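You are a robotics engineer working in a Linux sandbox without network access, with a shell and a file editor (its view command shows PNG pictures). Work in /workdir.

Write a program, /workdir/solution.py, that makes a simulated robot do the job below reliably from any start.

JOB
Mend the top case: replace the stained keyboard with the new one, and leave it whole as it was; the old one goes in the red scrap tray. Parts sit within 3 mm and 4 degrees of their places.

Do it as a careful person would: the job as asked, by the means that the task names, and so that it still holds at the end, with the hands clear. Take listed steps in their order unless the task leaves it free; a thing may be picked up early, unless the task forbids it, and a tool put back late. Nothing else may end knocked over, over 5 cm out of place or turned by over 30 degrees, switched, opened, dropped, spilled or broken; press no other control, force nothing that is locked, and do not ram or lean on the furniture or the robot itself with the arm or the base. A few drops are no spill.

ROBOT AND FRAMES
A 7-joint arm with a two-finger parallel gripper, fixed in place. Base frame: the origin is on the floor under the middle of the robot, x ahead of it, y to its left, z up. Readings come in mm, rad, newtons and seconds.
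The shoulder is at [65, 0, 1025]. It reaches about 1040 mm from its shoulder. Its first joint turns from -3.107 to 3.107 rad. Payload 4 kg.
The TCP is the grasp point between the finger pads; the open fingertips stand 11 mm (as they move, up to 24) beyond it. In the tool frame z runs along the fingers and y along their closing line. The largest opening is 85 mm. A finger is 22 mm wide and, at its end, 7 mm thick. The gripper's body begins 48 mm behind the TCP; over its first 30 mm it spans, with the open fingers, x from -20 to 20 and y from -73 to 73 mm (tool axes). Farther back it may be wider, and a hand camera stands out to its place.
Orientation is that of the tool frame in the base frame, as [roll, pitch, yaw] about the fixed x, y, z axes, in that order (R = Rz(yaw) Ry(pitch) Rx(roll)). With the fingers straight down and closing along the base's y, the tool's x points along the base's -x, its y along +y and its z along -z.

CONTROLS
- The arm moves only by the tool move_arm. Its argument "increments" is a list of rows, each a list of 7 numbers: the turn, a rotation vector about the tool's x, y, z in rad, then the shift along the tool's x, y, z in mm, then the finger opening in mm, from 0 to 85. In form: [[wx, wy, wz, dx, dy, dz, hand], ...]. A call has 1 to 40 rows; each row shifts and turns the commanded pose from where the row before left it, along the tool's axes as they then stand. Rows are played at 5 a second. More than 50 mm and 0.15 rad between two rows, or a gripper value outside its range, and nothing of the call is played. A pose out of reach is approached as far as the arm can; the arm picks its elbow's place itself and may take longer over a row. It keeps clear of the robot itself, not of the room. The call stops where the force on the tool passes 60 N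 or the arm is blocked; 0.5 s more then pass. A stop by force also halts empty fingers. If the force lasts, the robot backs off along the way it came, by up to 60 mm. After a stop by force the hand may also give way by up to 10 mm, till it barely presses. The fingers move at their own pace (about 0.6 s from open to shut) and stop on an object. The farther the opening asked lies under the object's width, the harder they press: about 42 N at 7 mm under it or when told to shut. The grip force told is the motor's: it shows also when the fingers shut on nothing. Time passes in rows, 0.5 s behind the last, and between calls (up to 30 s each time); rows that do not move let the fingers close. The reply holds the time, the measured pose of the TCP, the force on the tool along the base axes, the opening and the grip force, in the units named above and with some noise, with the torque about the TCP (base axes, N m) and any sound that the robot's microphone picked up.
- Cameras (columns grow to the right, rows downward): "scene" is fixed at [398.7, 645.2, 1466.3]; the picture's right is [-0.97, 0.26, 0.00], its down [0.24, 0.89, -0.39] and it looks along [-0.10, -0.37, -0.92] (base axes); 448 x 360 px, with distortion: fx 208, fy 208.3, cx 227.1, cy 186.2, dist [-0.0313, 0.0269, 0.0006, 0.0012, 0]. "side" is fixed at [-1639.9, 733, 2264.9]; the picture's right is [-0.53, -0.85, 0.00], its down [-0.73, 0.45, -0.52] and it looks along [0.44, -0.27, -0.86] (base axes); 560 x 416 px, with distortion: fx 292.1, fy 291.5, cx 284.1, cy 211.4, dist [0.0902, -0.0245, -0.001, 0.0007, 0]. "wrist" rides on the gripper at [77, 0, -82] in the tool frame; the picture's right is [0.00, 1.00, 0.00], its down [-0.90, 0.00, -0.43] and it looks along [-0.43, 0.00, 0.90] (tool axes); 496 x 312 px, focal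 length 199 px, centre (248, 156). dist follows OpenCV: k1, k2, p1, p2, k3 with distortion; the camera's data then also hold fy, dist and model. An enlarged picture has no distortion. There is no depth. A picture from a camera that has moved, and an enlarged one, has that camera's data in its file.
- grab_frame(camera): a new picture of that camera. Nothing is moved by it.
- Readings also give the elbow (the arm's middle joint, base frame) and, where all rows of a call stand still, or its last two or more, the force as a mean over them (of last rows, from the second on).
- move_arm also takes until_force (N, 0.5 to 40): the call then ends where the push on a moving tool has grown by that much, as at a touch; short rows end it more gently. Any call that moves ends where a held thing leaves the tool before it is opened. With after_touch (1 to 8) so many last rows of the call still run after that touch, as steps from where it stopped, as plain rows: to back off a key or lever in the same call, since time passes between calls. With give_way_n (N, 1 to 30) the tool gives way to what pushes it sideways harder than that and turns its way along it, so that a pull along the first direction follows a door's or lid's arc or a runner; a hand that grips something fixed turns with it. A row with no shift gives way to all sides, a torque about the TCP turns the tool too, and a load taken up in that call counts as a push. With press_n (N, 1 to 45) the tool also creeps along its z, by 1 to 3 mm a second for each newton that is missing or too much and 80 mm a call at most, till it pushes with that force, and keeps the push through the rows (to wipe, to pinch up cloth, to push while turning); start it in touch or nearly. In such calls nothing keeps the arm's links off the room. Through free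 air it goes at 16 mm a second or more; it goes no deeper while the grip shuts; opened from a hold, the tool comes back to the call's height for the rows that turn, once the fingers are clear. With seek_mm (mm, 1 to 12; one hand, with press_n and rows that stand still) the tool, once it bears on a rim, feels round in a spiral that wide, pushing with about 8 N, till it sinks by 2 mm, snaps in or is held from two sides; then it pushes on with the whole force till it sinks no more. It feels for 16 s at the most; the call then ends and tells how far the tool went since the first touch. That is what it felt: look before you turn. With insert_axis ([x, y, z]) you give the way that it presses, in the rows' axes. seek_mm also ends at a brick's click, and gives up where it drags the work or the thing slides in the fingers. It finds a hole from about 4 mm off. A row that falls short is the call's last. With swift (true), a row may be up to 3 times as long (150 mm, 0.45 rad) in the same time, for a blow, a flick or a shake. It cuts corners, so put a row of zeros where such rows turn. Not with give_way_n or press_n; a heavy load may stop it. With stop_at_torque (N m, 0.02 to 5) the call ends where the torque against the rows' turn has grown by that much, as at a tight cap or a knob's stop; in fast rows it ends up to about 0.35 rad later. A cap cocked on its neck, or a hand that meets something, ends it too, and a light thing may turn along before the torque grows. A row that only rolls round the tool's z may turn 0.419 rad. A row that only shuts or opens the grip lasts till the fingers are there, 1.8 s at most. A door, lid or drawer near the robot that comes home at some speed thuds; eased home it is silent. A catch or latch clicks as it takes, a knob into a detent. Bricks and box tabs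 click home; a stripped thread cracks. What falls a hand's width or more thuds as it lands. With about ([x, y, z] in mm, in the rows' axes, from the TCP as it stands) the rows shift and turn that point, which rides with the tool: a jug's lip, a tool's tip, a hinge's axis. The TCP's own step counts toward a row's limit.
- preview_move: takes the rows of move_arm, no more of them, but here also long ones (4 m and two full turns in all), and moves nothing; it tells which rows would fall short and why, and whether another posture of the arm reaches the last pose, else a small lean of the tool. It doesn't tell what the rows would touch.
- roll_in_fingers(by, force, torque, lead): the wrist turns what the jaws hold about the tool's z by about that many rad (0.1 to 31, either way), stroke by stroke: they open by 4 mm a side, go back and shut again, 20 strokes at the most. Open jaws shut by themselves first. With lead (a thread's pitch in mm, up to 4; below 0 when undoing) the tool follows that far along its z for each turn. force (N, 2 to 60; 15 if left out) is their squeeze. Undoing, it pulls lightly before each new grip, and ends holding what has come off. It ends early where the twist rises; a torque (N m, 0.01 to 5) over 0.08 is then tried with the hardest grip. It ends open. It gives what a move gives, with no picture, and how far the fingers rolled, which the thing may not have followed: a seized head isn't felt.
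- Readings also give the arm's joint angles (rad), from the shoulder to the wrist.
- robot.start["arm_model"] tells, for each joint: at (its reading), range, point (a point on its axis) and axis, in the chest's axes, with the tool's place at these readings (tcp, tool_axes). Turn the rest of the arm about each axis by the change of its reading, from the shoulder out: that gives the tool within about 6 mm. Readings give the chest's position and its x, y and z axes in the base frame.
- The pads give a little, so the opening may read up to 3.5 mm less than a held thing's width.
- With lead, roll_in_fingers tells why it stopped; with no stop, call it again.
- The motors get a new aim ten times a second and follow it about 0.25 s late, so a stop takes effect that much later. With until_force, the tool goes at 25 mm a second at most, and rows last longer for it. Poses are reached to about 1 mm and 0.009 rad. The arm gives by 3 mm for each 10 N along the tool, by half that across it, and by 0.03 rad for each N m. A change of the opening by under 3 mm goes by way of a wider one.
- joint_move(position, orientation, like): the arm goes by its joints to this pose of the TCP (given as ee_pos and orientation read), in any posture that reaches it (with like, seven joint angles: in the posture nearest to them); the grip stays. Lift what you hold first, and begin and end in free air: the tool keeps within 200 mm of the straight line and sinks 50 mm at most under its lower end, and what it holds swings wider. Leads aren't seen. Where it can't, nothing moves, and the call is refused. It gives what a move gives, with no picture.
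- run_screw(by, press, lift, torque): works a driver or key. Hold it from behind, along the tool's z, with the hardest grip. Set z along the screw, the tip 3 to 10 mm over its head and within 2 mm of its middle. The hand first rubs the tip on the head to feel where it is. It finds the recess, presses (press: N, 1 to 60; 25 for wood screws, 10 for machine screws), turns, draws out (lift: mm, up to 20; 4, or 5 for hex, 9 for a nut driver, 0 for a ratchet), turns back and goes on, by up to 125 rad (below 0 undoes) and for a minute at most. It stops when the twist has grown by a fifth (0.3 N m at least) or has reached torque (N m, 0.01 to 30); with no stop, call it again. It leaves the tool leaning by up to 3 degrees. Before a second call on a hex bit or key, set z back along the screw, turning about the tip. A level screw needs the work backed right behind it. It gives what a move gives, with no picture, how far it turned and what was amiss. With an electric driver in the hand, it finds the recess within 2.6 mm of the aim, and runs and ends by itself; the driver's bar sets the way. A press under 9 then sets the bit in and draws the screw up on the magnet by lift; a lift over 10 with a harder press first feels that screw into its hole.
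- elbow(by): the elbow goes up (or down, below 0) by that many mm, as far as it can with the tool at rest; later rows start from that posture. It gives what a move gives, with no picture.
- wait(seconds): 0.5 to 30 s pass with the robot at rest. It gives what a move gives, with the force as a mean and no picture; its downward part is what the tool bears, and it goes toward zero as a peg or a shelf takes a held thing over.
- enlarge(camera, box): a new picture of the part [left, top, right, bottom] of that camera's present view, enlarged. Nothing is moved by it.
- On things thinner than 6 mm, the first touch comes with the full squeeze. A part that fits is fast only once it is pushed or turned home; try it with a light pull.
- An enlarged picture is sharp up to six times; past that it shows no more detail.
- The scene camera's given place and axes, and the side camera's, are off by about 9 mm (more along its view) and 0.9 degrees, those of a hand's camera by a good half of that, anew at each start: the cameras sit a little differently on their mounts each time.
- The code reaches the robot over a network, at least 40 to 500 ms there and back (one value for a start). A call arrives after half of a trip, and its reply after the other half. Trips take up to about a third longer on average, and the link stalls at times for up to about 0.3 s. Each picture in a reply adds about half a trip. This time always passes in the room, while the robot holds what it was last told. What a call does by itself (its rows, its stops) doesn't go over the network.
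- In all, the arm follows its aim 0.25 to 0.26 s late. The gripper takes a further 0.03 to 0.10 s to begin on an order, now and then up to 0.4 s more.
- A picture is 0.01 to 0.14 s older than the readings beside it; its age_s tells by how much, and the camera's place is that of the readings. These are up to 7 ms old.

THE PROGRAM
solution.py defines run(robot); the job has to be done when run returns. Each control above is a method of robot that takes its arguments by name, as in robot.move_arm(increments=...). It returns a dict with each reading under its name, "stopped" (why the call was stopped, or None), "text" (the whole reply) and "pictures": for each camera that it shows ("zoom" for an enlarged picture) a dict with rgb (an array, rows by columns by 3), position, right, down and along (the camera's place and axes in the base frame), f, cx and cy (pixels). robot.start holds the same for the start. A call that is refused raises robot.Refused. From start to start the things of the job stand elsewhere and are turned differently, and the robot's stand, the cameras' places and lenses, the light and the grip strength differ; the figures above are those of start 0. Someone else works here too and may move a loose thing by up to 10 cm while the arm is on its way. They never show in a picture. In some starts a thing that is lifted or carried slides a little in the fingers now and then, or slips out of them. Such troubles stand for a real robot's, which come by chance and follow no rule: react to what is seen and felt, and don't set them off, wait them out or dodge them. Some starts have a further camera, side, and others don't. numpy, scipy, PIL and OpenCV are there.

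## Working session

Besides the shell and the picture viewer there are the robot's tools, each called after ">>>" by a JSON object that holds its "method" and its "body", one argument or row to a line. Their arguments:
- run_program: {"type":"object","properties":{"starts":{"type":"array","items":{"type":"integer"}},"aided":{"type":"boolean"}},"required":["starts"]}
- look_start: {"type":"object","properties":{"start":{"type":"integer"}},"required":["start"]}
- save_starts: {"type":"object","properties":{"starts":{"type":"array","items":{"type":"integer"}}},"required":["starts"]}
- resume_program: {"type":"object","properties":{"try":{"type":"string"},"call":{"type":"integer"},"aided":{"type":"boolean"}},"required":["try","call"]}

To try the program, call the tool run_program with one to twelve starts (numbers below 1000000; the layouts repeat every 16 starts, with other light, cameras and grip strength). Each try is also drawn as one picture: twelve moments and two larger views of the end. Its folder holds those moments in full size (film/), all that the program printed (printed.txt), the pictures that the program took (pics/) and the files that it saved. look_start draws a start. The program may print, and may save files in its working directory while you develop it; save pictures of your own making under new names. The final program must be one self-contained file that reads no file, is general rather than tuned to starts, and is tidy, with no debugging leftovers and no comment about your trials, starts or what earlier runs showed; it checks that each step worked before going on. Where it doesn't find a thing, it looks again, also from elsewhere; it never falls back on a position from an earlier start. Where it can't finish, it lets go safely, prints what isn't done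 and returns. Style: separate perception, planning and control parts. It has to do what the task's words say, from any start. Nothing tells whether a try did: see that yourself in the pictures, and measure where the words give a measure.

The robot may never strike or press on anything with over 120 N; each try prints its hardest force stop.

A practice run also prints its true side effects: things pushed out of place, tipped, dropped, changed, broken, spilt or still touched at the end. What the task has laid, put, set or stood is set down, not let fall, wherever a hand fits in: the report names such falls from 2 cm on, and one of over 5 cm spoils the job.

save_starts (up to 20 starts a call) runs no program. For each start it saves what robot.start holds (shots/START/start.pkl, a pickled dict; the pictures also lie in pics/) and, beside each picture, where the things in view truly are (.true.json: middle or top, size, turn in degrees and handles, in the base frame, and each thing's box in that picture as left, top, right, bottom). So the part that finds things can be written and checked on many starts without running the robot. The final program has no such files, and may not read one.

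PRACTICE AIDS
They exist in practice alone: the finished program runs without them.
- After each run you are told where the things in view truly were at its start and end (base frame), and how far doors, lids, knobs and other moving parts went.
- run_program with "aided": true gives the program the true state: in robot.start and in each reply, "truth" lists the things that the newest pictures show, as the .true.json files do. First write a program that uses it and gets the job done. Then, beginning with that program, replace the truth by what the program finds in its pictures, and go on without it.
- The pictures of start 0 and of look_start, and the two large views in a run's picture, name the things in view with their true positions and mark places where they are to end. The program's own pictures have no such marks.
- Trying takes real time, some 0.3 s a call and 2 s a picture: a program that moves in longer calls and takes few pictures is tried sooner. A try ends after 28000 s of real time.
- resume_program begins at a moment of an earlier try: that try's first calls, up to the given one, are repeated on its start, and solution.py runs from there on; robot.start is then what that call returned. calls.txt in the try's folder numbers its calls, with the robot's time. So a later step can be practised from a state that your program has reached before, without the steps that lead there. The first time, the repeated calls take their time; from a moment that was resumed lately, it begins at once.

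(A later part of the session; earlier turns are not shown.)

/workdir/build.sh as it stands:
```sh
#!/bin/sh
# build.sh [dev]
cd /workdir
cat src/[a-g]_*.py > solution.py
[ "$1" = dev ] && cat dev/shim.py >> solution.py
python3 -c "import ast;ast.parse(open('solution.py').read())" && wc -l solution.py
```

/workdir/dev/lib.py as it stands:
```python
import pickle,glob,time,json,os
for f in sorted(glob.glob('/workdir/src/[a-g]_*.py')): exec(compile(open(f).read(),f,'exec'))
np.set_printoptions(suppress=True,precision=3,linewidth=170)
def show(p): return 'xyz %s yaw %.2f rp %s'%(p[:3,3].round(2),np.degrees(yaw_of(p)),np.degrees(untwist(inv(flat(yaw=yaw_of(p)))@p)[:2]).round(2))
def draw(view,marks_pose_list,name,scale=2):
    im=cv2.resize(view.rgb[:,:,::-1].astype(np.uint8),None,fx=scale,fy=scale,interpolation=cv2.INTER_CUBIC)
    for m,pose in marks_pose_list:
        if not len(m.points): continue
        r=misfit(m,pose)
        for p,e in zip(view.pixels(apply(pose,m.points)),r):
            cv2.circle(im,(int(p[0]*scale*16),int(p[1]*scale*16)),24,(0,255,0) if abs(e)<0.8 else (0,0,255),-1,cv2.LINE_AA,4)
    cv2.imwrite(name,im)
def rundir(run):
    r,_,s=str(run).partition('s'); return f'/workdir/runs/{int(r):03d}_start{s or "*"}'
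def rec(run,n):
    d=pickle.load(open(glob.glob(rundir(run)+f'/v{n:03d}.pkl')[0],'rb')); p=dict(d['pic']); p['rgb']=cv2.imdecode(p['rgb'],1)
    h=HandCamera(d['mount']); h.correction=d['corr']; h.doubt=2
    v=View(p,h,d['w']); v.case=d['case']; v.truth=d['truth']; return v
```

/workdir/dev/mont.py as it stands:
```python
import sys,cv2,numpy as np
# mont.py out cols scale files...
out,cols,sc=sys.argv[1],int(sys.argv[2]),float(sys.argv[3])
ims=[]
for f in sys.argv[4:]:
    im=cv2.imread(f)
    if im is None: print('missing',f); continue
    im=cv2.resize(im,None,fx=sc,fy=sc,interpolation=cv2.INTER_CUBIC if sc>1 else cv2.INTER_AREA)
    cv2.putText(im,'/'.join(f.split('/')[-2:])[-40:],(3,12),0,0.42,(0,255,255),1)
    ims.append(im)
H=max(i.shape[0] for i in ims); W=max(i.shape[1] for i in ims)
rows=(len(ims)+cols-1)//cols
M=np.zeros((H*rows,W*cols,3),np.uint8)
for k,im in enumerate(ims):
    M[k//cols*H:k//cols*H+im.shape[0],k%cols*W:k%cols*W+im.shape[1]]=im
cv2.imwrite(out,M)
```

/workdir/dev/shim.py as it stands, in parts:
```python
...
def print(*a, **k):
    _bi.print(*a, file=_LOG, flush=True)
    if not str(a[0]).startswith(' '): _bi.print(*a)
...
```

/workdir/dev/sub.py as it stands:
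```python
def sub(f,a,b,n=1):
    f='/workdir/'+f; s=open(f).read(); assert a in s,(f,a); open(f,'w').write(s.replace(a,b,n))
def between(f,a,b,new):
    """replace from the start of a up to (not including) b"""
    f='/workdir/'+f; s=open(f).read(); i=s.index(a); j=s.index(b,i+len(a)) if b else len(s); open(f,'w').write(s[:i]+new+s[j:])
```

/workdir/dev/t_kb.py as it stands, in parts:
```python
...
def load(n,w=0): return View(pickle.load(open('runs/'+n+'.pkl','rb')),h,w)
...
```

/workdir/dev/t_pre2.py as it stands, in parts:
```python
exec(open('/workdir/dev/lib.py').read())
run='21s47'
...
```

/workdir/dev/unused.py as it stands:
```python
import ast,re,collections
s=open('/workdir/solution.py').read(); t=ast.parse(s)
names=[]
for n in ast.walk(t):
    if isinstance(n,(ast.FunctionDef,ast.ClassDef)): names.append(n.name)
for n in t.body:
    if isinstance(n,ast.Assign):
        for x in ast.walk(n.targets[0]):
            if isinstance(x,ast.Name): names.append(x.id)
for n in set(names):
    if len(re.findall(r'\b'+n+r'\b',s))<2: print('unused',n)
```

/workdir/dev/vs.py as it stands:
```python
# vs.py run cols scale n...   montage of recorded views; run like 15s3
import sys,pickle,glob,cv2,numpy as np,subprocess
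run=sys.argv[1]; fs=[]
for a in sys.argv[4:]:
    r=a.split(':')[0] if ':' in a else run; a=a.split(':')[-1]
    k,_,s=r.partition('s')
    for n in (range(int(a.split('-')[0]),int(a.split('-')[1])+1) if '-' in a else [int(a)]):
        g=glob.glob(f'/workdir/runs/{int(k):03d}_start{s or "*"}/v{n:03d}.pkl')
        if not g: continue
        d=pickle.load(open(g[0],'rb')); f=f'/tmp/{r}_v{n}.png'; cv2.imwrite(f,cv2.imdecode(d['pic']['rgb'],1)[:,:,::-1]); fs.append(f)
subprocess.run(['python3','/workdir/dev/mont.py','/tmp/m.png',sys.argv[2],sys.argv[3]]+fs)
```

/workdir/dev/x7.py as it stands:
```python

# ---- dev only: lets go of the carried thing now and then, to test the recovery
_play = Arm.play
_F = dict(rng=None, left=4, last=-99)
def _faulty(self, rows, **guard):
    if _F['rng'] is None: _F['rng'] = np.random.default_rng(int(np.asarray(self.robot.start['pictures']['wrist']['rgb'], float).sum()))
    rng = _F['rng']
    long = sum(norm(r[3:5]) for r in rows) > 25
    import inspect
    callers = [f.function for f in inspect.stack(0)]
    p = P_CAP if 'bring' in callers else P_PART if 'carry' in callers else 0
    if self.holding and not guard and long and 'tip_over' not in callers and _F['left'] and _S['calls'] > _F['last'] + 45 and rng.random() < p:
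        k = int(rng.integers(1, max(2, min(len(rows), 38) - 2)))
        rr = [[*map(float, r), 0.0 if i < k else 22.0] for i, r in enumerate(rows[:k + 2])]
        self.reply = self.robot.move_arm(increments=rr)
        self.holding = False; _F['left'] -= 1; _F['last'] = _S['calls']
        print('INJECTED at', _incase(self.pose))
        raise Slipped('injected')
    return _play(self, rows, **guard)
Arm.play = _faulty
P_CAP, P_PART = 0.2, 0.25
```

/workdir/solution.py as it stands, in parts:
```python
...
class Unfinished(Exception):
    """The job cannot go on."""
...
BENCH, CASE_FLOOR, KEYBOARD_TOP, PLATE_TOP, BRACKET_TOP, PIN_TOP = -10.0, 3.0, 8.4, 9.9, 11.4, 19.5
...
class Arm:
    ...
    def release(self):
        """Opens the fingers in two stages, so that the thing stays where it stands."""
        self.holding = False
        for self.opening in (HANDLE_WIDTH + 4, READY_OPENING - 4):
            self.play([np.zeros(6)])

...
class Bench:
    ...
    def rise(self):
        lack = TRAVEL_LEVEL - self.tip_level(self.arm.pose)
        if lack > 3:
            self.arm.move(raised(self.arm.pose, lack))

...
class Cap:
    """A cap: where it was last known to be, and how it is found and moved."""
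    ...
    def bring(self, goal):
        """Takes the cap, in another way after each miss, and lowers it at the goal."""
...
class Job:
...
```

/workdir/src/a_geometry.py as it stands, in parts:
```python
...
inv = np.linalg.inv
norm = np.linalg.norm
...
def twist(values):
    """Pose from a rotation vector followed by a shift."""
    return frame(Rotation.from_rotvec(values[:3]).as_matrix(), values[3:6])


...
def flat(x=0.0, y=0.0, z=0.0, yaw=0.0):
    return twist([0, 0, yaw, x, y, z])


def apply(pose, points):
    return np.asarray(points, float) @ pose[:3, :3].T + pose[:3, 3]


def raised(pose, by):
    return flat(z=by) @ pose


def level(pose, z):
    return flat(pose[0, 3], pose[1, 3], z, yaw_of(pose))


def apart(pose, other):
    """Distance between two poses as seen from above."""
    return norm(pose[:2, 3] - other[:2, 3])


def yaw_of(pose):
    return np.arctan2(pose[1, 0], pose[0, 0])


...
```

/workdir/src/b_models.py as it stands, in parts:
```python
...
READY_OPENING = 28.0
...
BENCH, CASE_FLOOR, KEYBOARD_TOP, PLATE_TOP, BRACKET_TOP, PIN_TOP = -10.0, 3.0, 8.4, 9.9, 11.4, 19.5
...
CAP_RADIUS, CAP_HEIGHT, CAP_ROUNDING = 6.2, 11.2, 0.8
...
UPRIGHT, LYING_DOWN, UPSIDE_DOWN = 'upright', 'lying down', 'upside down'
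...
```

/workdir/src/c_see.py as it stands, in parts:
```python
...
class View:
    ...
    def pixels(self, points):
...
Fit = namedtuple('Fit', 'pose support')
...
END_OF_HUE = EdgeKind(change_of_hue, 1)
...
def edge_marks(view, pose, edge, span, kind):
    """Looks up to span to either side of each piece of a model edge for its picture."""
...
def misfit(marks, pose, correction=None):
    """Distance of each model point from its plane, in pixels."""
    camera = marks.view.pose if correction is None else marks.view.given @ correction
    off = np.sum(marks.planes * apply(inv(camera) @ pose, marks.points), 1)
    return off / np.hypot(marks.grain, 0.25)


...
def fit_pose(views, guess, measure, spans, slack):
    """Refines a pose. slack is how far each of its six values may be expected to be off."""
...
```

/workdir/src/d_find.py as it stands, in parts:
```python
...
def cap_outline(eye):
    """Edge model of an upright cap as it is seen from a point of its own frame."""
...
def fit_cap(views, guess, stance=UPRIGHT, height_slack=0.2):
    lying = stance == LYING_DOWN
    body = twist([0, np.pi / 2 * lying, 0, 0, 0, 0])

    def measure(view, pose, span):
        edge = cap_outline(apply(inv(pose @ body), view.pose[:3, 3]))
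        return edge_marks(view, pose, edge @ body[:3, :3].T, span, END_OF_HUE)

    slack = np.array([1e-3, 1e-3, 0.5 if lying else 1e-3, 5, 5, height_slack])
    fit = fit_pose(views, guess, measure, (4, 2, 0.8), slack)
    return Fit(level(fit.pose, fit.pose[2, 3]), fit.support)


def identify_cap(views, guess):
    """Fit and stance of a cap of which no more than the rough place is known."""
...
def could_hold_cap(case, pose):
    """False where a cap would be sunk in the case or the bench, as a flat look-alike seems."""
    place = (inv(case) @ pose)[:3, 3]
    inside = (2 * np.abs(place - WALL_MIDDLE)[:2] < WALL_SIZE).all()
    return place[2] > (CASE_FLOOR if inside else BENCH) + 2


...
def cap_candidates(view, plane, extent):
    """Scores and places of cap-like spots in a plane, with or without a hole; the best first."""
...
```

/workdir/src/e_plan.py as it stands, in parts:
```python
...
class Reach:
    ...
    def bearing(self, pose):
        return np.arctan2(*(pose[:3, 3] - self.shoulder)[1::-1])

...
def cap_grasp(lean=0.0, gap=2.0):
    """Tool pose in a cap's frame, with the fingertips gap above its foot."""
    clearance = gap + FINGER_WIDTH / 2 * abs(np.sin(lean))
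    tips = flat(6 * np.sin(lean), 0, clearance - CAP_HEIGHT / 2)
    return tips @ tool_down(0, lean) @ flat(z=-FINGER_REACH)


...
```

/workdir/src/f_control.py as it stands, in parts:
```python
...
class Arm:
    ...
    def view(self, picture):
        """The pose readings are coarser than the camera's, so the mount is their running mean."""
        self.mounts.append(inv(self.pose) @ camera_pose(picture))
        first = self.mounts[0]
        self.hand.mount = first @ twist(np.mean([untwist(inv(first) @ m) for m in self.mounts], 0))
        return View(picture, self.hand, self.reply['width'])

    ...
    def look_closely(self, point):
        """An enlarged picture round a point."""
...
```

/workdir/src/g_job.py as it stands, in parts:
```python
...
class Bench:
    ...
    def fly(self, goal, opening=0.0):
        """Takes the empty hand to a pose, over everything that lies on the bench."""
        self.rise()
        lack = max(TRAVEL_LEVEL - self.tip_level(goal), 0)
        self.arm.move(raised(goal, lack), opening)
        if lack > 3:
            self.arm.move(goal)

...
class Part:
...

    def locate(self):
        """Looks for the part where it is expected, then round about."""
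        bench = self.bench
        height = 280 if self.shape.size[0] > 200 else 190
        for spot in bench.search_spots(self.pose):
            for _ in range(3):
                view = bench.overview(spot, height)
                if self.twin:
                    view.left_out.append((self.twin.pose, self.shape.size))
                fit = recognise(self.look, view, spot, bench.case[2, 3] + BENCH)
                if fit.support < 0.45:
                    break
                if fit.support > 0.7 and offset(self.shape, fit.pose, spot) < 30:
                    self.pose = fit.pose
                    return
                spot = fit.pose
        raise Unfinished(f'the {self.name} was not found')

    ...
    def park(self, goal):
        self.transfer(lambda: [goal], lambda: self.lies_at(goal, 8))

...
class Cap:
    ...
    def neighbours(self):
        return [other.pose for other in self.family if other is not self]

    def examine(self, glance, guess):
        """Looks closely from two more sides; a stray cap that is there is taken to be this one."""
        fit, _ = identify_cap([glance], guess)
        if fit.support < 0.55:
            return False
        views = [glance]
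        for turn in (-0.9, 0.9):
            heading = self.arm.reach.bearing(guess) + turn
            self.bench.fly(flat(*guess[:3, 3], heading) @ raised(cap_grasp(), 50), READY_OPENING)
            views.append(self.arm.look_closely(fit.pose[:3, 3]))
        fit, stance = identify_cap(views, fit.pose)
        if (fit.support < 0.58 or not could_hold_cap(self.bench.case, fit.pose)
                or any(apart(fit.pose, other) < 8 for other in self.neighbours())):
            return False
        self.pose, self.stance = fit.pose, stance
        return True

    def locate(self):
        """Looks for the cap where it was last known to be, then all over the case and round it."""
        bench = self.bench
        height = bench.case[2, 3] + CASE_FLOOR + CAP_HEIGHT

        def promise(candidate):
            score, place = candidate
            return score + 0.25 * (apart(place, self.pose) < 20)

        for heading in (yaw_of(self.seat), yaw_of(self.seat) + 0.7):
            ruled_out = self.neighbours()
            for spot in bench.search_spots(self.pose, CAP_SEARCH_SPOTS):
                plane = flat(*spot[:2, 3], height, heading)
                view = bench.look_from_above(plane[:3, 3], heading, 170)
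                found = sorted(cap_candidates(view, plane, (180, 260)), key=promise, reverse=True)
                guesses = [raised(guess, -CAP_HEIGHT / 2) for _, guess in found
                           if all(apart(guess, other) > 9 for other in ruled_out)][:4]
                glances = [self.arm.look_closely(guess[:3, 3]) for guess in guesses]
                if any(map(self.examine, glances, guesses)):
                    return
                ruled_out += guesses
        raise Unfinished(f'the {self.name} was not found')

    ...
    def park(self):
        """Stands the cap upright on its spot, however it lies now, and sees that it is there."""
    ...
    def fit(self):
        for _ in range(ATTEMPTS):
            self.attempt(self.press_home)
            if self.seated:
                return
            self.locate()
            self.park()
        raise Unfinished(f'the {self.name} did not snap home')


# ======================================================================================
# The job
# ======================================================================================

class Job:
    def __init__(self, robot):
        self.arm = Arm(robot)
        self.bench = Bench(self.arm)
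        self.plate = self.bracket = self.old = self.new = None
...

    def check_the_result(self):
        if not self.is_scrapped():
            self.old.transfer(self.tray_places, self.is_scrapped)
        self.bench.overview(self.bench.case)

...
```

View /tmp/m.png

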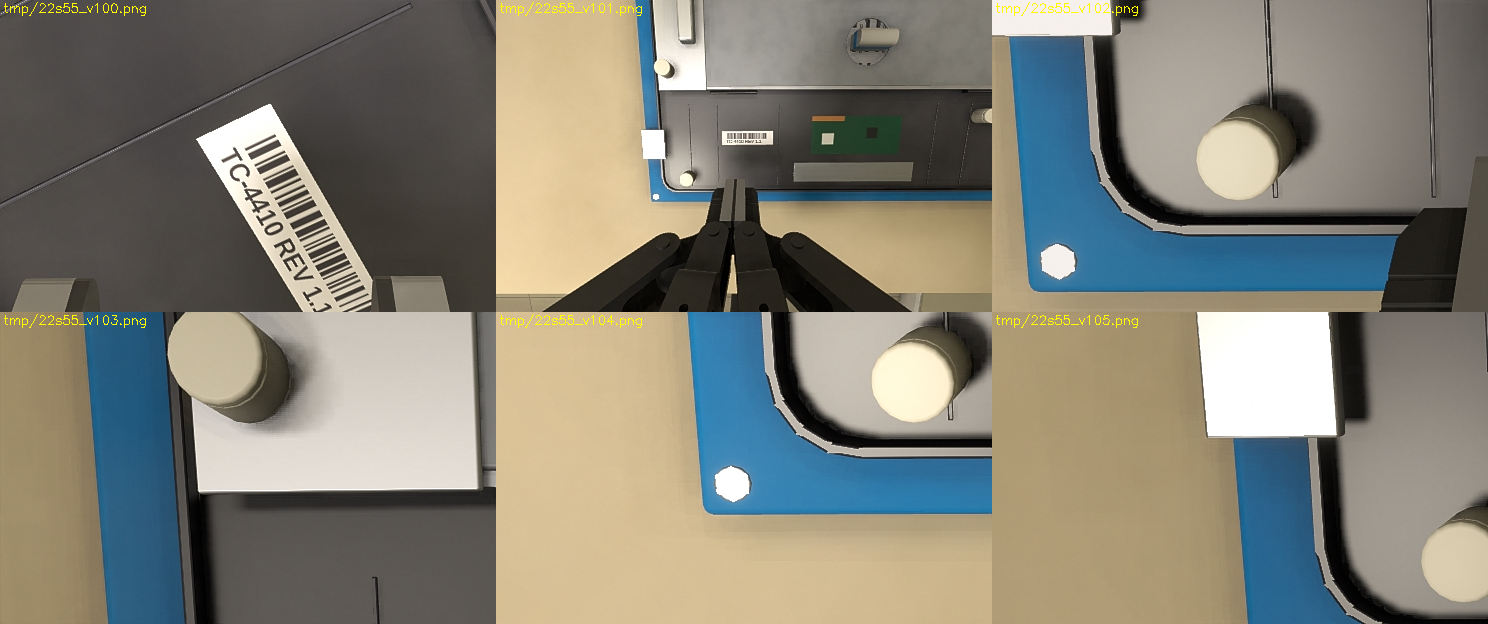

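```bash
cd /workdir && cat > /tmp/t1.py <<'E'
exec(open('/workdir/dev/lib.py').read())
v0=rec('22s55',101); v=rec('22s55',102); case=v.case
plane=flat(*(case@flat(-100,-90,3))[:2,3],case[2,3]+CASE_FLOOR+CAP_HEIGHT,yaw_of(case)+np.pi/2)
for s,g in cap_candidates(v0,plane,(180,260))[:8]: print('%.2f'%s,show(inv(case)@g))
g=raised(cap_candidates(v0,plane,(180,260))[0][1],-CAP_HEIGHT/2)
for s,gg in cap_candidates(v0,plane,(180,260))[:8]:
    if apart(gg,case@flat(-152,-136))<8: g=raised(gg,-CAP_HEIGHT/2)
for hs in (0.2,2,6):
    f=fit_cap([v],g,UPRIGHT,hs); print(hs,f.support,show(inv(case)@f.pose))
f=fit_cap([v],case@flat(-152,-136,8.6),UPRIGHT,0.2); print(f.support,show(inv(case)@f.pose))
pose=f.pose
e=cap_outline(apply(inv(pose),v.pose[:3,3]))
m=edge_marks(v,pose,e,0.8,END_OF_HUE); print(len(e),m.tried,len(m.points),misfit(m,pose).round(1))
m4=edge_marks(v,pose,e,4,END_OF_HUE); print(len(e),m4.tried,len(m4.points),misfit(m4,pose).round(1))
draw(v,[(m,pose)],'/tmp/a.png',2)
E
python3 /tmp/t1.py
```

```text
0.73 xyz [ -29.  -101.    14.2] yaw 90.00 rp [0. 0.]
0.55 xyz [-167.   -42.    14.2] yaw 90.00 rp [0. 0.]
0.47 xyz [-153.  -137.    14.2] yaw 90.00 rp [0. 0.]
0.39 xyz [-165.   -56.    14.2] yaw 90.00 rp [0. 0.]
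0.37 xyz [-180.  -152.    14.2] yaw 90.00 rp [0. 0.]
0.37 xyz [-186.  -123.    14.2] yaw 90.00 rp [0. 0.]
0.36 xyz [-42.  -83.   14.2] yaw 90.00 rp [0. 0.]
0.36 xyz [-82.  -99.   14.2] yaw 90.00 rp [0. 0.]
0.2 0.5454545454545454 xyz [-155.01 -139.37    8.6 ] yaw 90.00 rp [0. 0.]
2 0.45454545454545453 xyz [-154.57 -138.93   10.36] yaw 90.00 rp [0. 0.]
6 0.36363636363636365 xyz [-152.57 -137.18   17.3 ] yaw 90.00 rp [0. 0.]
1.0 xyz [-152.19 -136.38    8.59] yaw -0.00 rp [0. 0.]
20 20 20 [ 0.4  0.2  0.1 -0.1 -0.  -0.   0.   0.1  0.1  0.1 -0.   0.  -0.  -0.  -0.  -0.1  0.2  0.3  0.2 -0.3]
20 20 20 [  0.4   0.2   0.1  -0.   -0.  -13.5  -9.9 -12.4 -10.  -13.   -0.   12.4  12.7  12.8  11.9  11.    0.2   0.3   0.2   9.8]
```

View /tmp/a.png

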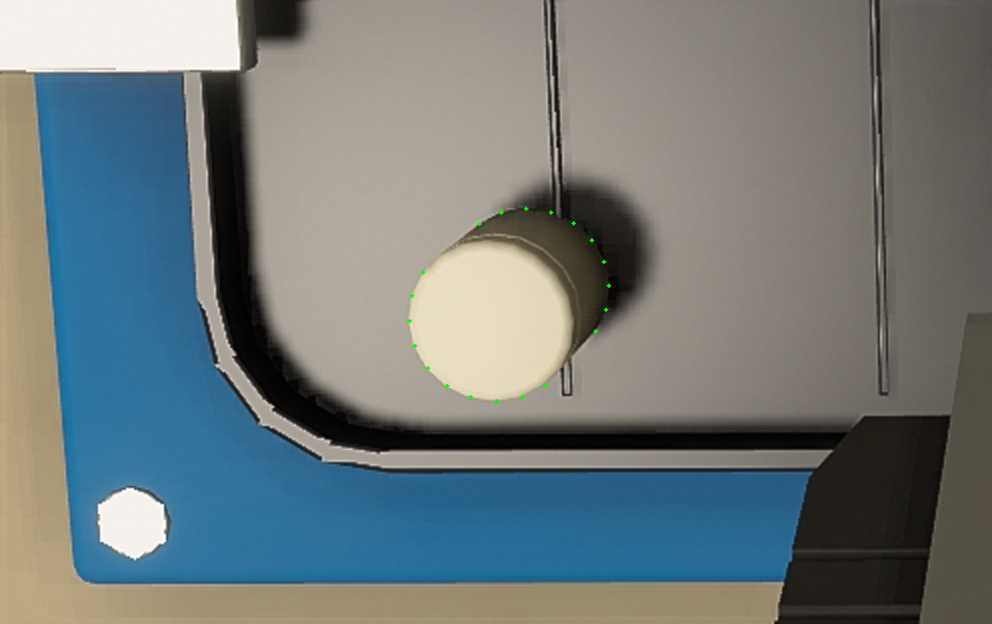

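```bash
cd /workdir && ls dev; grep -c identify runs/0{18,19,20,21,22}*/log.txt | grep -v ":0"
```

```text
ba0.py
base.py
brief.sh
capset.py
exp.py
lib.py
log.sh
maps.py
meas.py
mont.py
restore.py
shim.py
sub.py
t_cal.py
t_cal2.py
t_cap.py
t_cap2.py
t_cap3.py
t_cap4.py
t_cap5.py
t_cap6.py
t_find.py
t_geo.py
t_kb.py
t_parts.py
t_pre.py
t_pre2.py
t_reach.py
unused.py
vs.py
x1.py
x2.py
x3.py
x4.py
x5.py
x6.py
x7.py
runs/018_start15/log.txt:51
runs/018_start3/log.txt:192
runs/019_start15/log.txt:66
runs/019_start3/log.txt:22
runs/021_start32/log.txt:2
runs/021_start33/log.txt:4
runs/021_start35/log.txt:12
runs/021_start36/log.txt:14
runs/021_start47/log.txt:4
runs/022_start54/log.txt:29
runs/022_start55/log.txt:56
runs/022_start57/log.txt:6
runs/022_start63/log.txt:20
```

```bash
cd /workdir && cat > dev/t_cap7.py <<'E'
exec(open('/workdir/dev/lib.py').read())
import sys
data=[]
for run in '18s15 18s3 19s15 19s3 21s32 21s33 21s35 21s36 21s47 22s54 22s55 22s57 22s63'.split():
    n=len(glob.glob(rundir(run)+'/v*.pkl')); whole=None
    for i in range(20,n+1):
        v=rec(run,i)
        if v.focal[0]<400:
            whole=v; cands=None; continue
        if whole is None or norm(whole.pose[:3,3]-v.pose[:3,3])>1.5: continue
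        case=v.case
        h=(inv(case)@v.pose)[2,3]
        if not 150<h<200: continue
        if cands is None:
            c=whole.pose[:3,3]
            plane=flat(c[0],c[1],case[2,3]+CASE_FLOOR+CAP_HEIGHT,yaw_of(case)+np.pi/2)
            cands=cap_candidates(whole,plane,(300,300))
        if not cands: continue
        d=[norm(v.pixels(raised(g,-CAP_HEIGHT/2)[:3,3])-np.array(v.rgb.shape[1::-1])/2) for s,g in cands]
        k=int(np.argmin(d))
        if d[k]>25: continue
        s,g=cands[k]; g=raised(g,-CAP_HEIGHT/2)
        caps=[t for t in (v.truth or []) if t['name']=='retaining cap']
        dist=min([norm(np.array(t['centre'][:2])-g[:2,3]) for t in caps]+[99])
        data.append((run,i,s,g,dist))
pickle.dump(data,open('/tmp/glances.pkl','wb'))
print(len(data),sum(d[4]<7 for d in data),sum(d[4]>14 for d in data))
E
time python3 dev/t_cap7.py
```

```text
588 110 461
real	1m43.841s
user	1m39.166s
sys	0m3.906s
```

```bash
cd /workdir && cat > dev/t_cap8.py <<'E'
exec(open('/workdir/dev/lib.py').read())
import sys
data=pickle.load(open('/tmp/glances.pkl','rb'))
pos=[d for d in data if d[4]<7]; neg=[d for d in data if d[4]>14][::3]
def mk(schedules):
    def fit_cap(views, guess, stance=UPRIGHT, height_slack=0.2):
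        lying = stance == LYING_DOWN
        body = twist([0, np.pi / 2 * lying, 0, 0, 0, 0])
        def measure(view, pose, span):
            edge = cap_outline(apply(inv(pose @ body), view.pose[:3, 3]))
            return edge_marks(view, pose, edge @ body[:3, :3].T, span, END_OF_HUE)
        slack = np.array([1e-3, 1e-3, 0.5 if lying else 1e-3, 5, 5, height_slack])
        fit = max((fit_pose(views, guess, measure, sp, slack) for sp in schedules),key=lambda f:f.support)
        return Fit(level(fit.pose, fit.pose[2, 3]), fit.support)
    return fit_cap
S={'a':[(4,2,.8)],'b':[(4,2,.8),(2,.8)],'c':[(2,.8)]}[sys.argv[1]]
fit_cap=mk(S)
for name,ds in (('pos',pos),('neg',neg)):
    t=time.process_time(); out=[]
    for run,i,s,g,dist in ds:
        v=rec(run,i); f,st=identify_cap([v],g); out.append(f.support)
        if name=='pos' and f.support<0.7: print(sys.argv[1],run,i,'%.2f %.2f'%(s,f.support),st,show(inv(v.case)@f.pose),'%.1f'%dist)
    out=np.array(out); print(sys.argv[1],name,len(out),np.histogram(out,[0,.4,.5,.55,.6,.7,.8,.9,1.01])[0],'cpu/each %.2f'%((time.process_time()-t)/len(out)))
E
(OMP_NUM_THREADS=1 python3 dev/t_cap8.py a > /tmp/a.txt &  OMP_NUM_THREADS=1 python3 dev/t_cap8.py b > /tmp/b.txt; wait); cat /tmp/a.txt /tmp/b.txt
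```

```text
a 18s3 49 0.51 0.60 upside down xyz [-69.97 -97.32   4.67] yaw 90.00 rp [0. 0.] 0.2
a 18s3 159 0.44 0.58 lying down xyz [-115.83  -93.87   18.94] yaw 119.93 rp [0. 0.] 1.3
a 19s15 66 0.84 0.60 upright xyz [151.39 -79.53   5.05] yaw 90.00 rp [0. 0.] 0.8
a 21s32 90 0.82 0.58 upright xyz [145.14 -80.85  12.26] yaw 90.00 rp [0. 0.] 0.3
a 22s55 102 0.47 0.38 lying down xyz [-152.4  -136.46   12.82] yaw 130.86 rp [0. 0.] 1.2
a pos 110 [ 1  0  0  2  2  3  4 98] cpu/each 1.03
a neg 154 [62 31 27  4 13  8  9  0] cpu/each 1.17
b 18s3 159 0.44 0.58 lying down xyz [-115.83  -93.87   18.94] yaw 119.93 rp [0. 0.] 1.3
b 19s15 66 0.84 0.60 upright xyz [151.39 -79.53   5.05] yaw 90.00 rp [0. 0.] 0.8
b 21s32 90 0.82 0.59 lying down xyz [144.6  -81.27   5.59] yaw -118.12 rp [0. 0.] 0.3
b pos 110 [  0   0   0   2   1   2   4 101] cpu/each 1.78
b neg 154 [22 38 34 17 25  9  9  0] cpu/each 1.70
```

```bash
cd /workdir && python3 dev/vs.py 18s3 3 1 159 19s15:66 21s32:90
```

```text
(no output)
```

View /tmp/m.png

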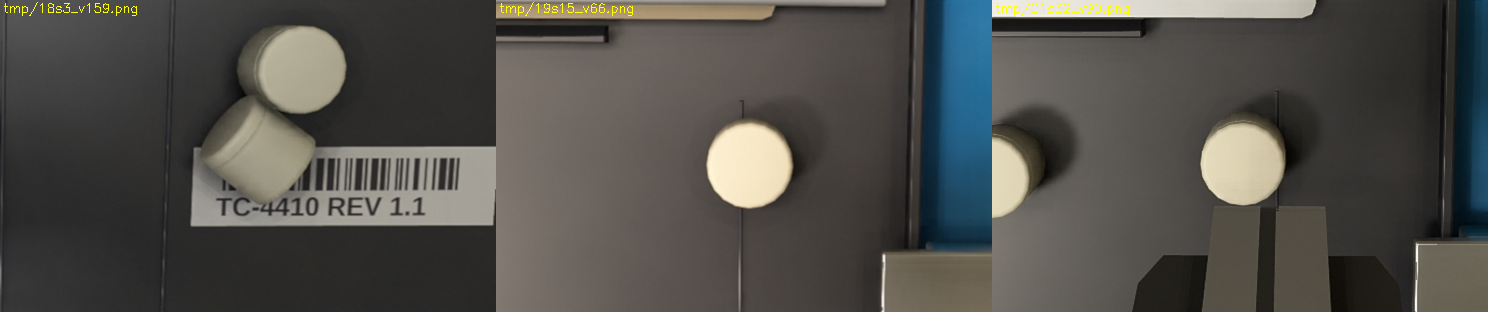

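```bash
cd /workdir && cat > /tmp/e.py <<'E'
import sys; sys.path.insert(0,'/workdir/dev')
from sub import *
sub('src/d_find.py','''    fit = fit_pose(views, guess, measure, (4, 2, 0.8), slack)
    return Fit(level''','''    fit = max((fit_pose(views, guess, measure, spans, slack) for spans in ((4, 2, 0.8), (2, 0.8))),
              key=lambda fit: fit.support)
    return Fit(level''')
between('src/g_job.py','    def examine(self, glance, guess):','    def locate(self):\n        """Looks for the cap','''    def examine(self, glance, guess):
        """Looks closely from two more sides; a stray cap that is there is taken to be this one."""
        views = [glance]
        for turn in (-0.9, 0.9):
            heading = self.arm.reach.bearing(guess) + turn
            self.bench.fly(flat(*guess[:3, 3], heading) @ raised(cap_grasp(), 50), READY_OPENING)
            views.append(self.arm.look_closely(guess[:3, 3]))
        fit, stance = identify_cap(views, guess)
        if (fit.support < 0.58 or not could_hold_cap(self.bench.case, fit.pose)
                or any(apart(fit.pose, other) < 8 for other in self.neighbours())):
            return False
        self.seated = self.seated and stance == UPRIGHT and apart(fit.pose, self.seat) < 2
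        self.pose, self.stance = self.seat if self.seated else fit.pose, stance
        return True

''')
sub('src/g_job.py','''        for heading in (yaw_of(self.seat), yaw_of(self.seat) + 0.7):
            ruled_out = self.neighbours()
''','''        for turn, least in ((0, 0.55), (0.7, 0.45)):
            heading, ruled_out = yaw_of(self.seat) + turn, self.neighbours()
''')
sub('src/g_job.py','''                if any(map(self.examine, glances, guesses)):
                    return
''','''                for glance, guess in zip(glances, guesses):
                    fit, _ = identify_cap([glance], guess)
                    if fit.support >= least and self.examine(glance, fit.pose):
                        return
''')
E
python3 /tmp/e.py; sed -n '/^class Cap/,/def lower/p' src/g_job.py
```

```text
class Cap:
    """A cap: where it was last known to be, and how it is found and moved."""

    def __init__(self, bench, name, family):
        self.bench, self.arm = bench, bench.arm
        self.name, self.family = name, family
        self.seat = bench.case @ flat(*CAP_SEATS[name], np.pi / 2)
        self.spot = bench.case @ cap_spot(CAP_SEATS[name])
        self.pose, self.stance, self.seated = self.seat, UPRIGHT, True
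        self.in_tool = None
        self.misses = 0

    def neighbours(self):
        return [other.pose for other in self.family if other is not self]

    def examine(self, glance, guess):
        """Looks closely from two more sides; a stray cap that is there is taken to be this one."""
        views = [glance]
        for turn in (-0.9, 0.9):
            heading = self.arm.reach.bearing(guess) + turn
            self.bench.fly(flat(*guess[:3, 3], heading) @ raised(cap_grasp(), 50), READY_OPENING)
            views.append(self.arm.look_closely(guess[:3, 3]))
        fit, stance = identify_cap(views, guess)
        if (fit.support < 0.58 or not could_hold_cap(self.bench.case, fit.pose)
                or any(apart(fit.pose, other) < 8 for other in self.neighbours())):
            return False
        self.seated = self.seated and stance == UPRIGHT and apart(fit.pose, self.seat) < 2
        self.pose, self.stance = self.seat if self.seated else fit.pose, stance
        return True

    def locate(self):
        """Looks for the cap where it was last known to be, then all over the case and round it."""
        bench = self.bench
        height = bench.case[2, 3] + CASE_FLOOR + CAP_HEIGHT

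        def promise(candidate):
            score, place = candidate
            return score + 0.25 * (apart(place, self.pose) < 20)

        for turn, least in ((0, 0.55), (0.7, 0.45)):
            heading, ruled_out = yaw_of(self.seat) + turn, self.neighbours()
            for spot in bench.search_spots(self.pose, CAP_SEARCH_SPOTS):
                plane = flat(*spot[:2, 3], height, heading)
                view = bench.look_from_above(plane[:3, 3], heading, 170)
                found = sorted(cap_candidates(view, plane, (180, 260)), key=promise, reverse=True)
                guesses = [raised(guess, -CAP_HEIGHT / 2) for _, guess in found
                           if all(apart(guess, other) > 9 for other in ruled_out)][:4]
                glances = [self.arm.look_closely(guess[:3, 3]) for guess in guesses]
                for glance, guess in zip(glances, guesses):
                    fit, _ = identify_cap([glance], guess)
                    if fit.support >= least and self.examine(glance, fit.pose):
                        return
                ruled_out += guesses
        raise Unfinished(f'the {self.name} was not found')

    def measure(self, least):
        """Refines the pose from an enlarged picture; False if the cap is not seen there."""
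        fit = fit_cap([self.arm.look_closely(self.pose[:3, 3])], self.pose, self.stance)
        if fit.support >= least:
            self.pose = level(fit.pose, self.pose[2, 3])
        return fit.support >= least

    def take(self, grasp):
        """Grips the cap and draws it up; False if that fails."""
        arm = self.arm
        self.bench.fly(raised(self.pose @ grasp, 32), READY_OPENING)
        if self.seated:
            self.measure(0.7)
            self.seat = self.pose
        elif not self.measure(0.45):
            return False
        arm.trim(raised(self.pose @ grasp, 14))
        if not arm.feel([0, 0, -14], 4, 3):
            arm.trim(self.pose @ grasp)
        depth = CAP_HEIGHT / 2 - apply(inv(self.pose) @ arm.pose, [0, 0, FINGER_REACH])[2]
        if depth < 2.5 or not arm.grip():
            self.misses += 1
            return False
        self.in_tool, self.seated, self.misses = inv(arm.pose) @ self.pose, False, 0
        self.in_tool[1, 3] = 0
        if arm.feel([0, 0, 14], 35):
            raise Unfinished(f'the {self.name} does not come off')
        return True

    def lower(self, goal):
```

```bash
cd /workdir && cat > /tmp/e.py <<'E'
import sys; sys.path.insert(0,'/workdir/dev')
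from sub import *
f='src/g_job.py'
sub(f,'''            heading = self.arm.reach.bearing(guess) + turn
            self.bench.fly(flat(*guess[:3, 3], heading) @ raised(cap_grasp(), 50), READY_OPENING)
''','''            above = flat(*guess[:2, 3], self.spot[2, 3] + 50, self.arm.reach.bearing(guess) + turn)
            self.bench.fly(above @ cap_grasp(), READY_OPENING)
''')
sub(f,'''    def take(self, grasp):
        """Grips the cap and draws it up; False if that fails."""
        arm = self.arm
        self.bench.fly(raised(self.pose @ grasp, 32), READY_OPENING)
        if self.seated:
            self.measure(0.7)
            self.seat = self.pose
        elif not self.measure(0.45):
            return False
''','''    def is_seen_on_pin(self):
        return self.measure(0.65) and apart(self.pose, self.seat) < 2

    def hover(self, grasp):
        self.bench.fly(raised(self.pose @ grasp, 32), READY_OPENING)

    def take(self, grasp):
        """Grips the cap and draws it up; False if that fails."""
        arm = self.arm
        self.hover(grasp)
        if self.seated and self.is_seen_on_pin():
            self.seat = self.pose
        if not self.seated and not self.measure(0.45):
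            return False
''')
sub(f,'''        raise Unfinished(f'the {self.name} did not snap home')
''','''        raise Unfinished(f'the {self.name} did not snap home')

    def confirm(self):
        """Sees that the cap is still on its pin, and fits it again if it is not."""
        self.hover(cap_grasp())
        if not self.is_seen_on_pin():
            self.locate()
        if not self.seated:
            self.park()
            self.fit()
''')
sub(f,'''    def check_the_result(self):
''','''    def check_the_result(self):
        for cap in self.caps:
            cap.confirm()
''')
E
python3 /tmp/e.py; ./build.sh; python3 dev/unused.py; awk 'length>100' solution.py; ./build.sh dev; cat dev/x7.py >> solution.py; cat runs/022_start54/calls.txt | sed -n 95,104p | cut -c1-150
```

```text
1569 solution.py
unused run
1656 solution.py
95 137.6 s enlarge
96 139.1 s move_arm
97 140.1 s move_arm
98 141.2 s move_arm
99 142.8 s move_arm
100 144.1 s move_arm
101 145.5 s move_arm
102 146.6 s move_arm
103 147.7 s move_arm
104 151.5 s move_arm
```

>>> {"method": "run_program", "body": {
  "starts": [54,55],
  "aided": true
}}

```text
start 54: the program ran to its end; ended at 727 s after 435 calls; force stops 0; side effects: none; picture: runs/023_start54/film.png
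truly, at the start (base frame, mm): new keyboard middle [196.0, 669.0, 751.0], turned 59.0 degrees; backing plate middle [484.0, 470.0, 764.0], turned -45.0 degrees; steel bracket middle [376.0, 578.0, 765.0], turned -45.0 degrees; retaining cap middle [337.0, 555.0, 767.0], turned -45.0 degrees; retaining cap middle [569.0, 323.0, 766.0], turned -45.0 degrees; retaining cap middle [631.0, 385.0, 766.0], turned -45.0 degrees; stained keyboard middle [484.0, 470.0, 764.0], turned -45.0 degrees; red scrap tray top [690.0, 200.0, 744.0], turned -44.0 degrees
truly, at the end (base frame, mm): new keyboard middle [485.0, 470.0, 764.0], turned -45.0 degrees; backing plate middle [484.0, 470.0, 764.0], turned -45.0 degrees; steel bracket middle [376.0, 578.0, 765.0], turned -44.0 degrees; retaining cap middle [337.0, 555.0, 767.0], turned -45.0 degrees; retaining cap middle [400.0, 617.0, 767.0], turned -45.0 degrees; retaining cap middle [569.0, 323.0, 766.0], turned -45.0 degrees; retaining cap middle [631.0, 385.0, 766.0], turned -45.0 degrees; stained keyboard middle [690.0, 200.0, 755.0], turned -134.0 degrees; red scrap tray top [690.0, 200.0, 744.0], turned -44.0 degrees; leaflet middle [746.0, 585.0, 873.0], turned -50.0 degrees; red scrap tray middle [690.0, 200.0, 752.0], turned -44.0 degrees
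truly, parts that move: brown mailer right inner wall turns from 90 (shut) to 0 (open) degrees: 0 at the start, 0 to 0 on the way, 0 at the end; brown mailer right wall top turns from 90 (shut) to 0 (open) degrees: 0 at the start, 0 to 0 on the way, 0 at the end; brown mailer right outer wall turns from 90 (shut) to 0 (open) degrees: 0 at the start, 0 to 0 on the way, 0 at the end; brown mailer right back ear turns from 90 (shut) to 0 (open) degrees: 0 at the start, 0 to 0 on the way, 0 at the end
INJECTED at [  80.97 -104.46   58.01] y171.39 rp[179.68  -0.  ]
The bracket has slipped out of the fingers.
INJECTED at [-293.77  -54.69   62.51] y104.01 rp[179.91   0.  ]
The new keyboard has slipped out of the fingers.
The keyboard is replaced.
END clock 726.7 calls 435 views 96 cpu 57 max q [1.62 1.26 1.25 2.27 0.73 1.48 1.87] min elbow 1151.0

start 55: the program ran to its end; ended at 837 s after 528 calls; force stops 0; side effects: none; picture: runs/023_start55/film.png
truly, at the start (base frame, mm): new keyboard middle [300.0, 683.0, 751.0], turned 42.0 degrees; backing plate middle [484.0, 400.0, 764.0], turned -45.0 degrees; steel bracket middle [376.0, 508.0, 765.0], turned -45.0 degrees; retaining cap middle [569.0, 252.0, 766.0], turned -45.0 degrees; retaining cap middle [631.0, 315.0, 766.0], turned -45.0 degrees; stained keyboard middle [484.0, 400.0, 764.0], turned -45.0 degrees; red scrap tray top [698.0, 115.0, 744.0], turned -54.0 degrees; red scrap tray middle [698.0, 115.0, 752.0], turned -54.0 degrees
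truly, at the end (base frame, mm): new keyboard middle [484.0, 399.0, 764.0], turned -45.0 degrees; backing plate middle [484.0, 399.0, 764.0], turned -45.0 degrees; steel bracket middle [376.0, 508.0, 765.0], turned -45.0 degrees; retaining cap middle [337.0, 484.0, 767.0], turned -45.0 degrees; retaining cap middle [400.0, 547.0, 767.0], turned 116.0 degrees; retaining cap middle [569.0, 252.0, 766.0], turned -68.0 degrees; retaining cap middle [631.0, 315.0, 766.0], turned -45.0 degrees; stained keyboard middle [698.0, 116.0, 755.0], turned -144.0 degrees; red scrap tray top [698.0, 115.0, 744.0], turned -54.0 degrees; leaflet middle [712.0, 582.0, 873.0], turned -50.0 degrees; red scrap tray middle [698.0, 115.0, 752.0], turned -54.0 degrees
truly, parts that move: brown mailer right inner wall turns from 90 (shut) to 0 (open) degrees: 0 at the start, 0 to 0 on the way, 0 at the end; brown mailer right wall top turns from 90 (shut) to 0 (open) degrees: 0 at the start, 0 to 0 on the way, 0 at the end; brown mailer right back ear turns from 90 (shut) to 0 (open) degrees: 0 at the start, 0 to 0 on the way, 0 at the end; brown mailer right outer wall turns from 90 (shut) to 0 (open) degrees: 0 at the start, 0 to 0 on the way, 0 at the end
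INJECTED at [113.14 -78.36  52.22] y89.94 rp[179.97   0.  ]
The near right cap has slipped out of the fingers.
INJECTED at [-159.36    6.67   53.02] y89.60 rp[-179.91   -0.  ]
The far left cap has slipped out of the fingers.
The keyboard is replaced.
END clock 836.6 calls 528 views 128 cpu 68 max q [1.79 1.3  1.15 2.38 1.04 1.49 1.73] min elbow 1136.1
```

```bash
cd /workdir && cat > dev/x8.py <<'E'

# ---- dev only: moves seated caps behind the program's back
def _meddle(job, name, x, y, floor):
    cap = Cap(job.bench, name, [])
    cap.bring(job.bench.case @ flat(x, y, floor + CAP_HEIGHT / 2, np.pi / 2))
    job.arm.release(); job.bench.rise(); print('MEDDLED', name)
_rc, _cr = Job.remove_the_caps, Job.check_the_result
def remove_the_caps(self):
    _meddle(self, 'near left cap', -151, -50, BRACKET_TOP); _rc(self)
def check_the_result(self):
    _meddle(self, 'far right cap', 140, 35, PLATE_TOP); _cr(self)
Job.remove_the_caps, Job.check_the_result = remove_the_caps, check_the_result
E
./build.sh dev; cat dev/x8.py >> solution.py
```

```text
1656 solution.py
```

>>> {"method": "run_program", "body": {
  "starts": [54,41],
  "aided": true
}}

```text
start 54: the program ran to its end; ended at 729 s after 470 calls; force stops 0; side effects: none; picture: runs/024_start54/film.png
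truly, at the start (base frame, mm): new keyboard middle [196.0, 669.0, 751.0], turned 59.0 degrees; backing plate middle [484.0, 470.0, 764.0], turned -45.0 degrees; steel bracket middle [376.0, 578.0, 765.0], turned -45.0 degrees; retaining cap middle [337.0, 555.0, 767.0], turned -45.0 degrees; retaining cap middle [569.0, 323.0, 766.0], turned -45.0 degrees; retaining cap middle [631.0, 385.0, 766.0], turned -45.0 degrees; stained keyboard middle [484.0, 470.0, 764.0], turned -45.0 degrees; red scrap tray top [690.0, 200.0, 744.0], turned -44.0 degrees
truly, at the end (base frame, mm): new keyboard middle [484.0, 469.0, 764.0], turned -45.0 degrees; backing plate middle [485.0, 471.0, 764.0], turned -45.0 degrees; steel bracket middle [377.0, 579.0, 765.0], turned -45.0 degrees; retaining cap middle [337.0, 555.0, 767.0], turned -69.0 degrees; retaining cap middle [400.0, 617.0, 767.0], turned -45.0 degrees; retaining cap middle [569.0, 323.0, 766.0], turned -45.0 degrees; retaining cap middle [631.0, 385.0, 766.0], turned -45.0 degrees; stained keyboard middle [690.0, 199.0, 755.0], turned -134.0 degrees; red scrap tray top [690.0, 200.0, 744.0], turned -44.0 degrees; leaflet middle [746.0, 585.0, 873.0], turned -50.0 degrees; red scrap tray middle [690.0, 200.0, 752.0], turned -44.0 degrees
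truly, parts that move: brown mailer right inner wall turns from 90 (shut) to 0 (open) degrees: 0 at the start, 0 to 0 on the way, 0 at the end; brown mailer right wall top turns from 90 (shut) to 0 (open) degrees: 0 at the start, 0 to 0 on the way, 0 at the end; brown mailer right outer wall turns from 90 (shut) to 0 (open) degrees: 0 at the start, 0 to 0 on the way, 0 at the end; brown mailer right back ear turns from 90 (shut) to 0 (open) degrees: 0 at the start, 0 to 0 on the way, 0 at the end
MEDDLED near left cap
MEDDLED far right cap
The keyboard is replaced.
END clock 729.2 calls 470 views 106 cpu 28 max q [1.65 1.26 1.24 2.27 0.79 1.48 1.94] min elbow 1148.6

start 41: the program ran to its end; ended at 945 s after 538 calls; force stops 0; side effects: none; picture: runs/024_start41/film.png
truly, at the start (base frame, mm): new keyboard middle [184.0, 511.0, 751.0], turned 55.0 degrees; backing plate middle [449.0, 364.0, 764.0], turned -45.0 degrees; steel bracket middle [341.0, 472.0, 765.0], turned -45.0 degrees; retaining cap middle [534.0, 217.0, 766.0], turned -45.0 degrees; retaining cap middle [596.0, 280.0, 766.0], turned -45.0 degrees; stained keyboard middle [449.0, 364.0, 764.0], turned -45.0 degrees; red scrap tray top [638.0, 71.0, 744.0], turned -42.0 degrees; red scrap tray middle [638.0, 71.0, 752.0], turned -42.0 degrees; laptop drive middle [439.0, -410.0, 903.0], turned -38.0 degrees
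truly, at the end (base frame, mm): new keyboard middle [449.0, 363.0, 764.0], turned -45.0 degrees; backing plate middle [449.0, 365.0, 764.0], turned -45.0 degrees; steel bracket middle [341.0, 473.0, 765.0], turned -45.0 degrees; retaining cap middle [302.0, 449.0, 767.0], turned -24.0 degrees; retaining cap middle [364.0, 511.0, 767.0], turned -45.0 degrees; retaining cap middle [534.0, 217.0, 766.0], turned -44.0 degrees; retaining cap middle [596.0, 280.0, 766.0], turned -45.0 degrees; stained keyboard middle [637.0, 72.0, 755.0], turned -132.0 degrees; red scrap tray top [638.0, 71.0, 744.0], turned -42.0 degrees; leaflet middle [649.0, 521.0, 873.0], turned -49.0 degrees; red scrap tray middle [638.0, 71.0, 752.0], turned -42.0 degrees
truly, parts that move: brown mailer right inner wall turns from 90 (shut) to 0 (open) degrees: 0 at the start, 0 to 0 on the way, 0 at the end; brown mailer right wall top turns from 90 (shut) to 0 (open) degrees: 0 at the start, 0 to 0 on the way, 0 at the end
MEDDLED near left cap
MEDDLED far right cap
The keyboard is replaced.
END clock 944.6 calls 538 views 115 cpu 34 max q [1.57 0.98 1.22 2.48 0.62 1.18 1.83] min elbow 1255.9
```

```bash
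cd /workdir && ./build.sh && grep -n "truth\|open(\|pickle" solution.py
```

```text
1569 solution.py
```

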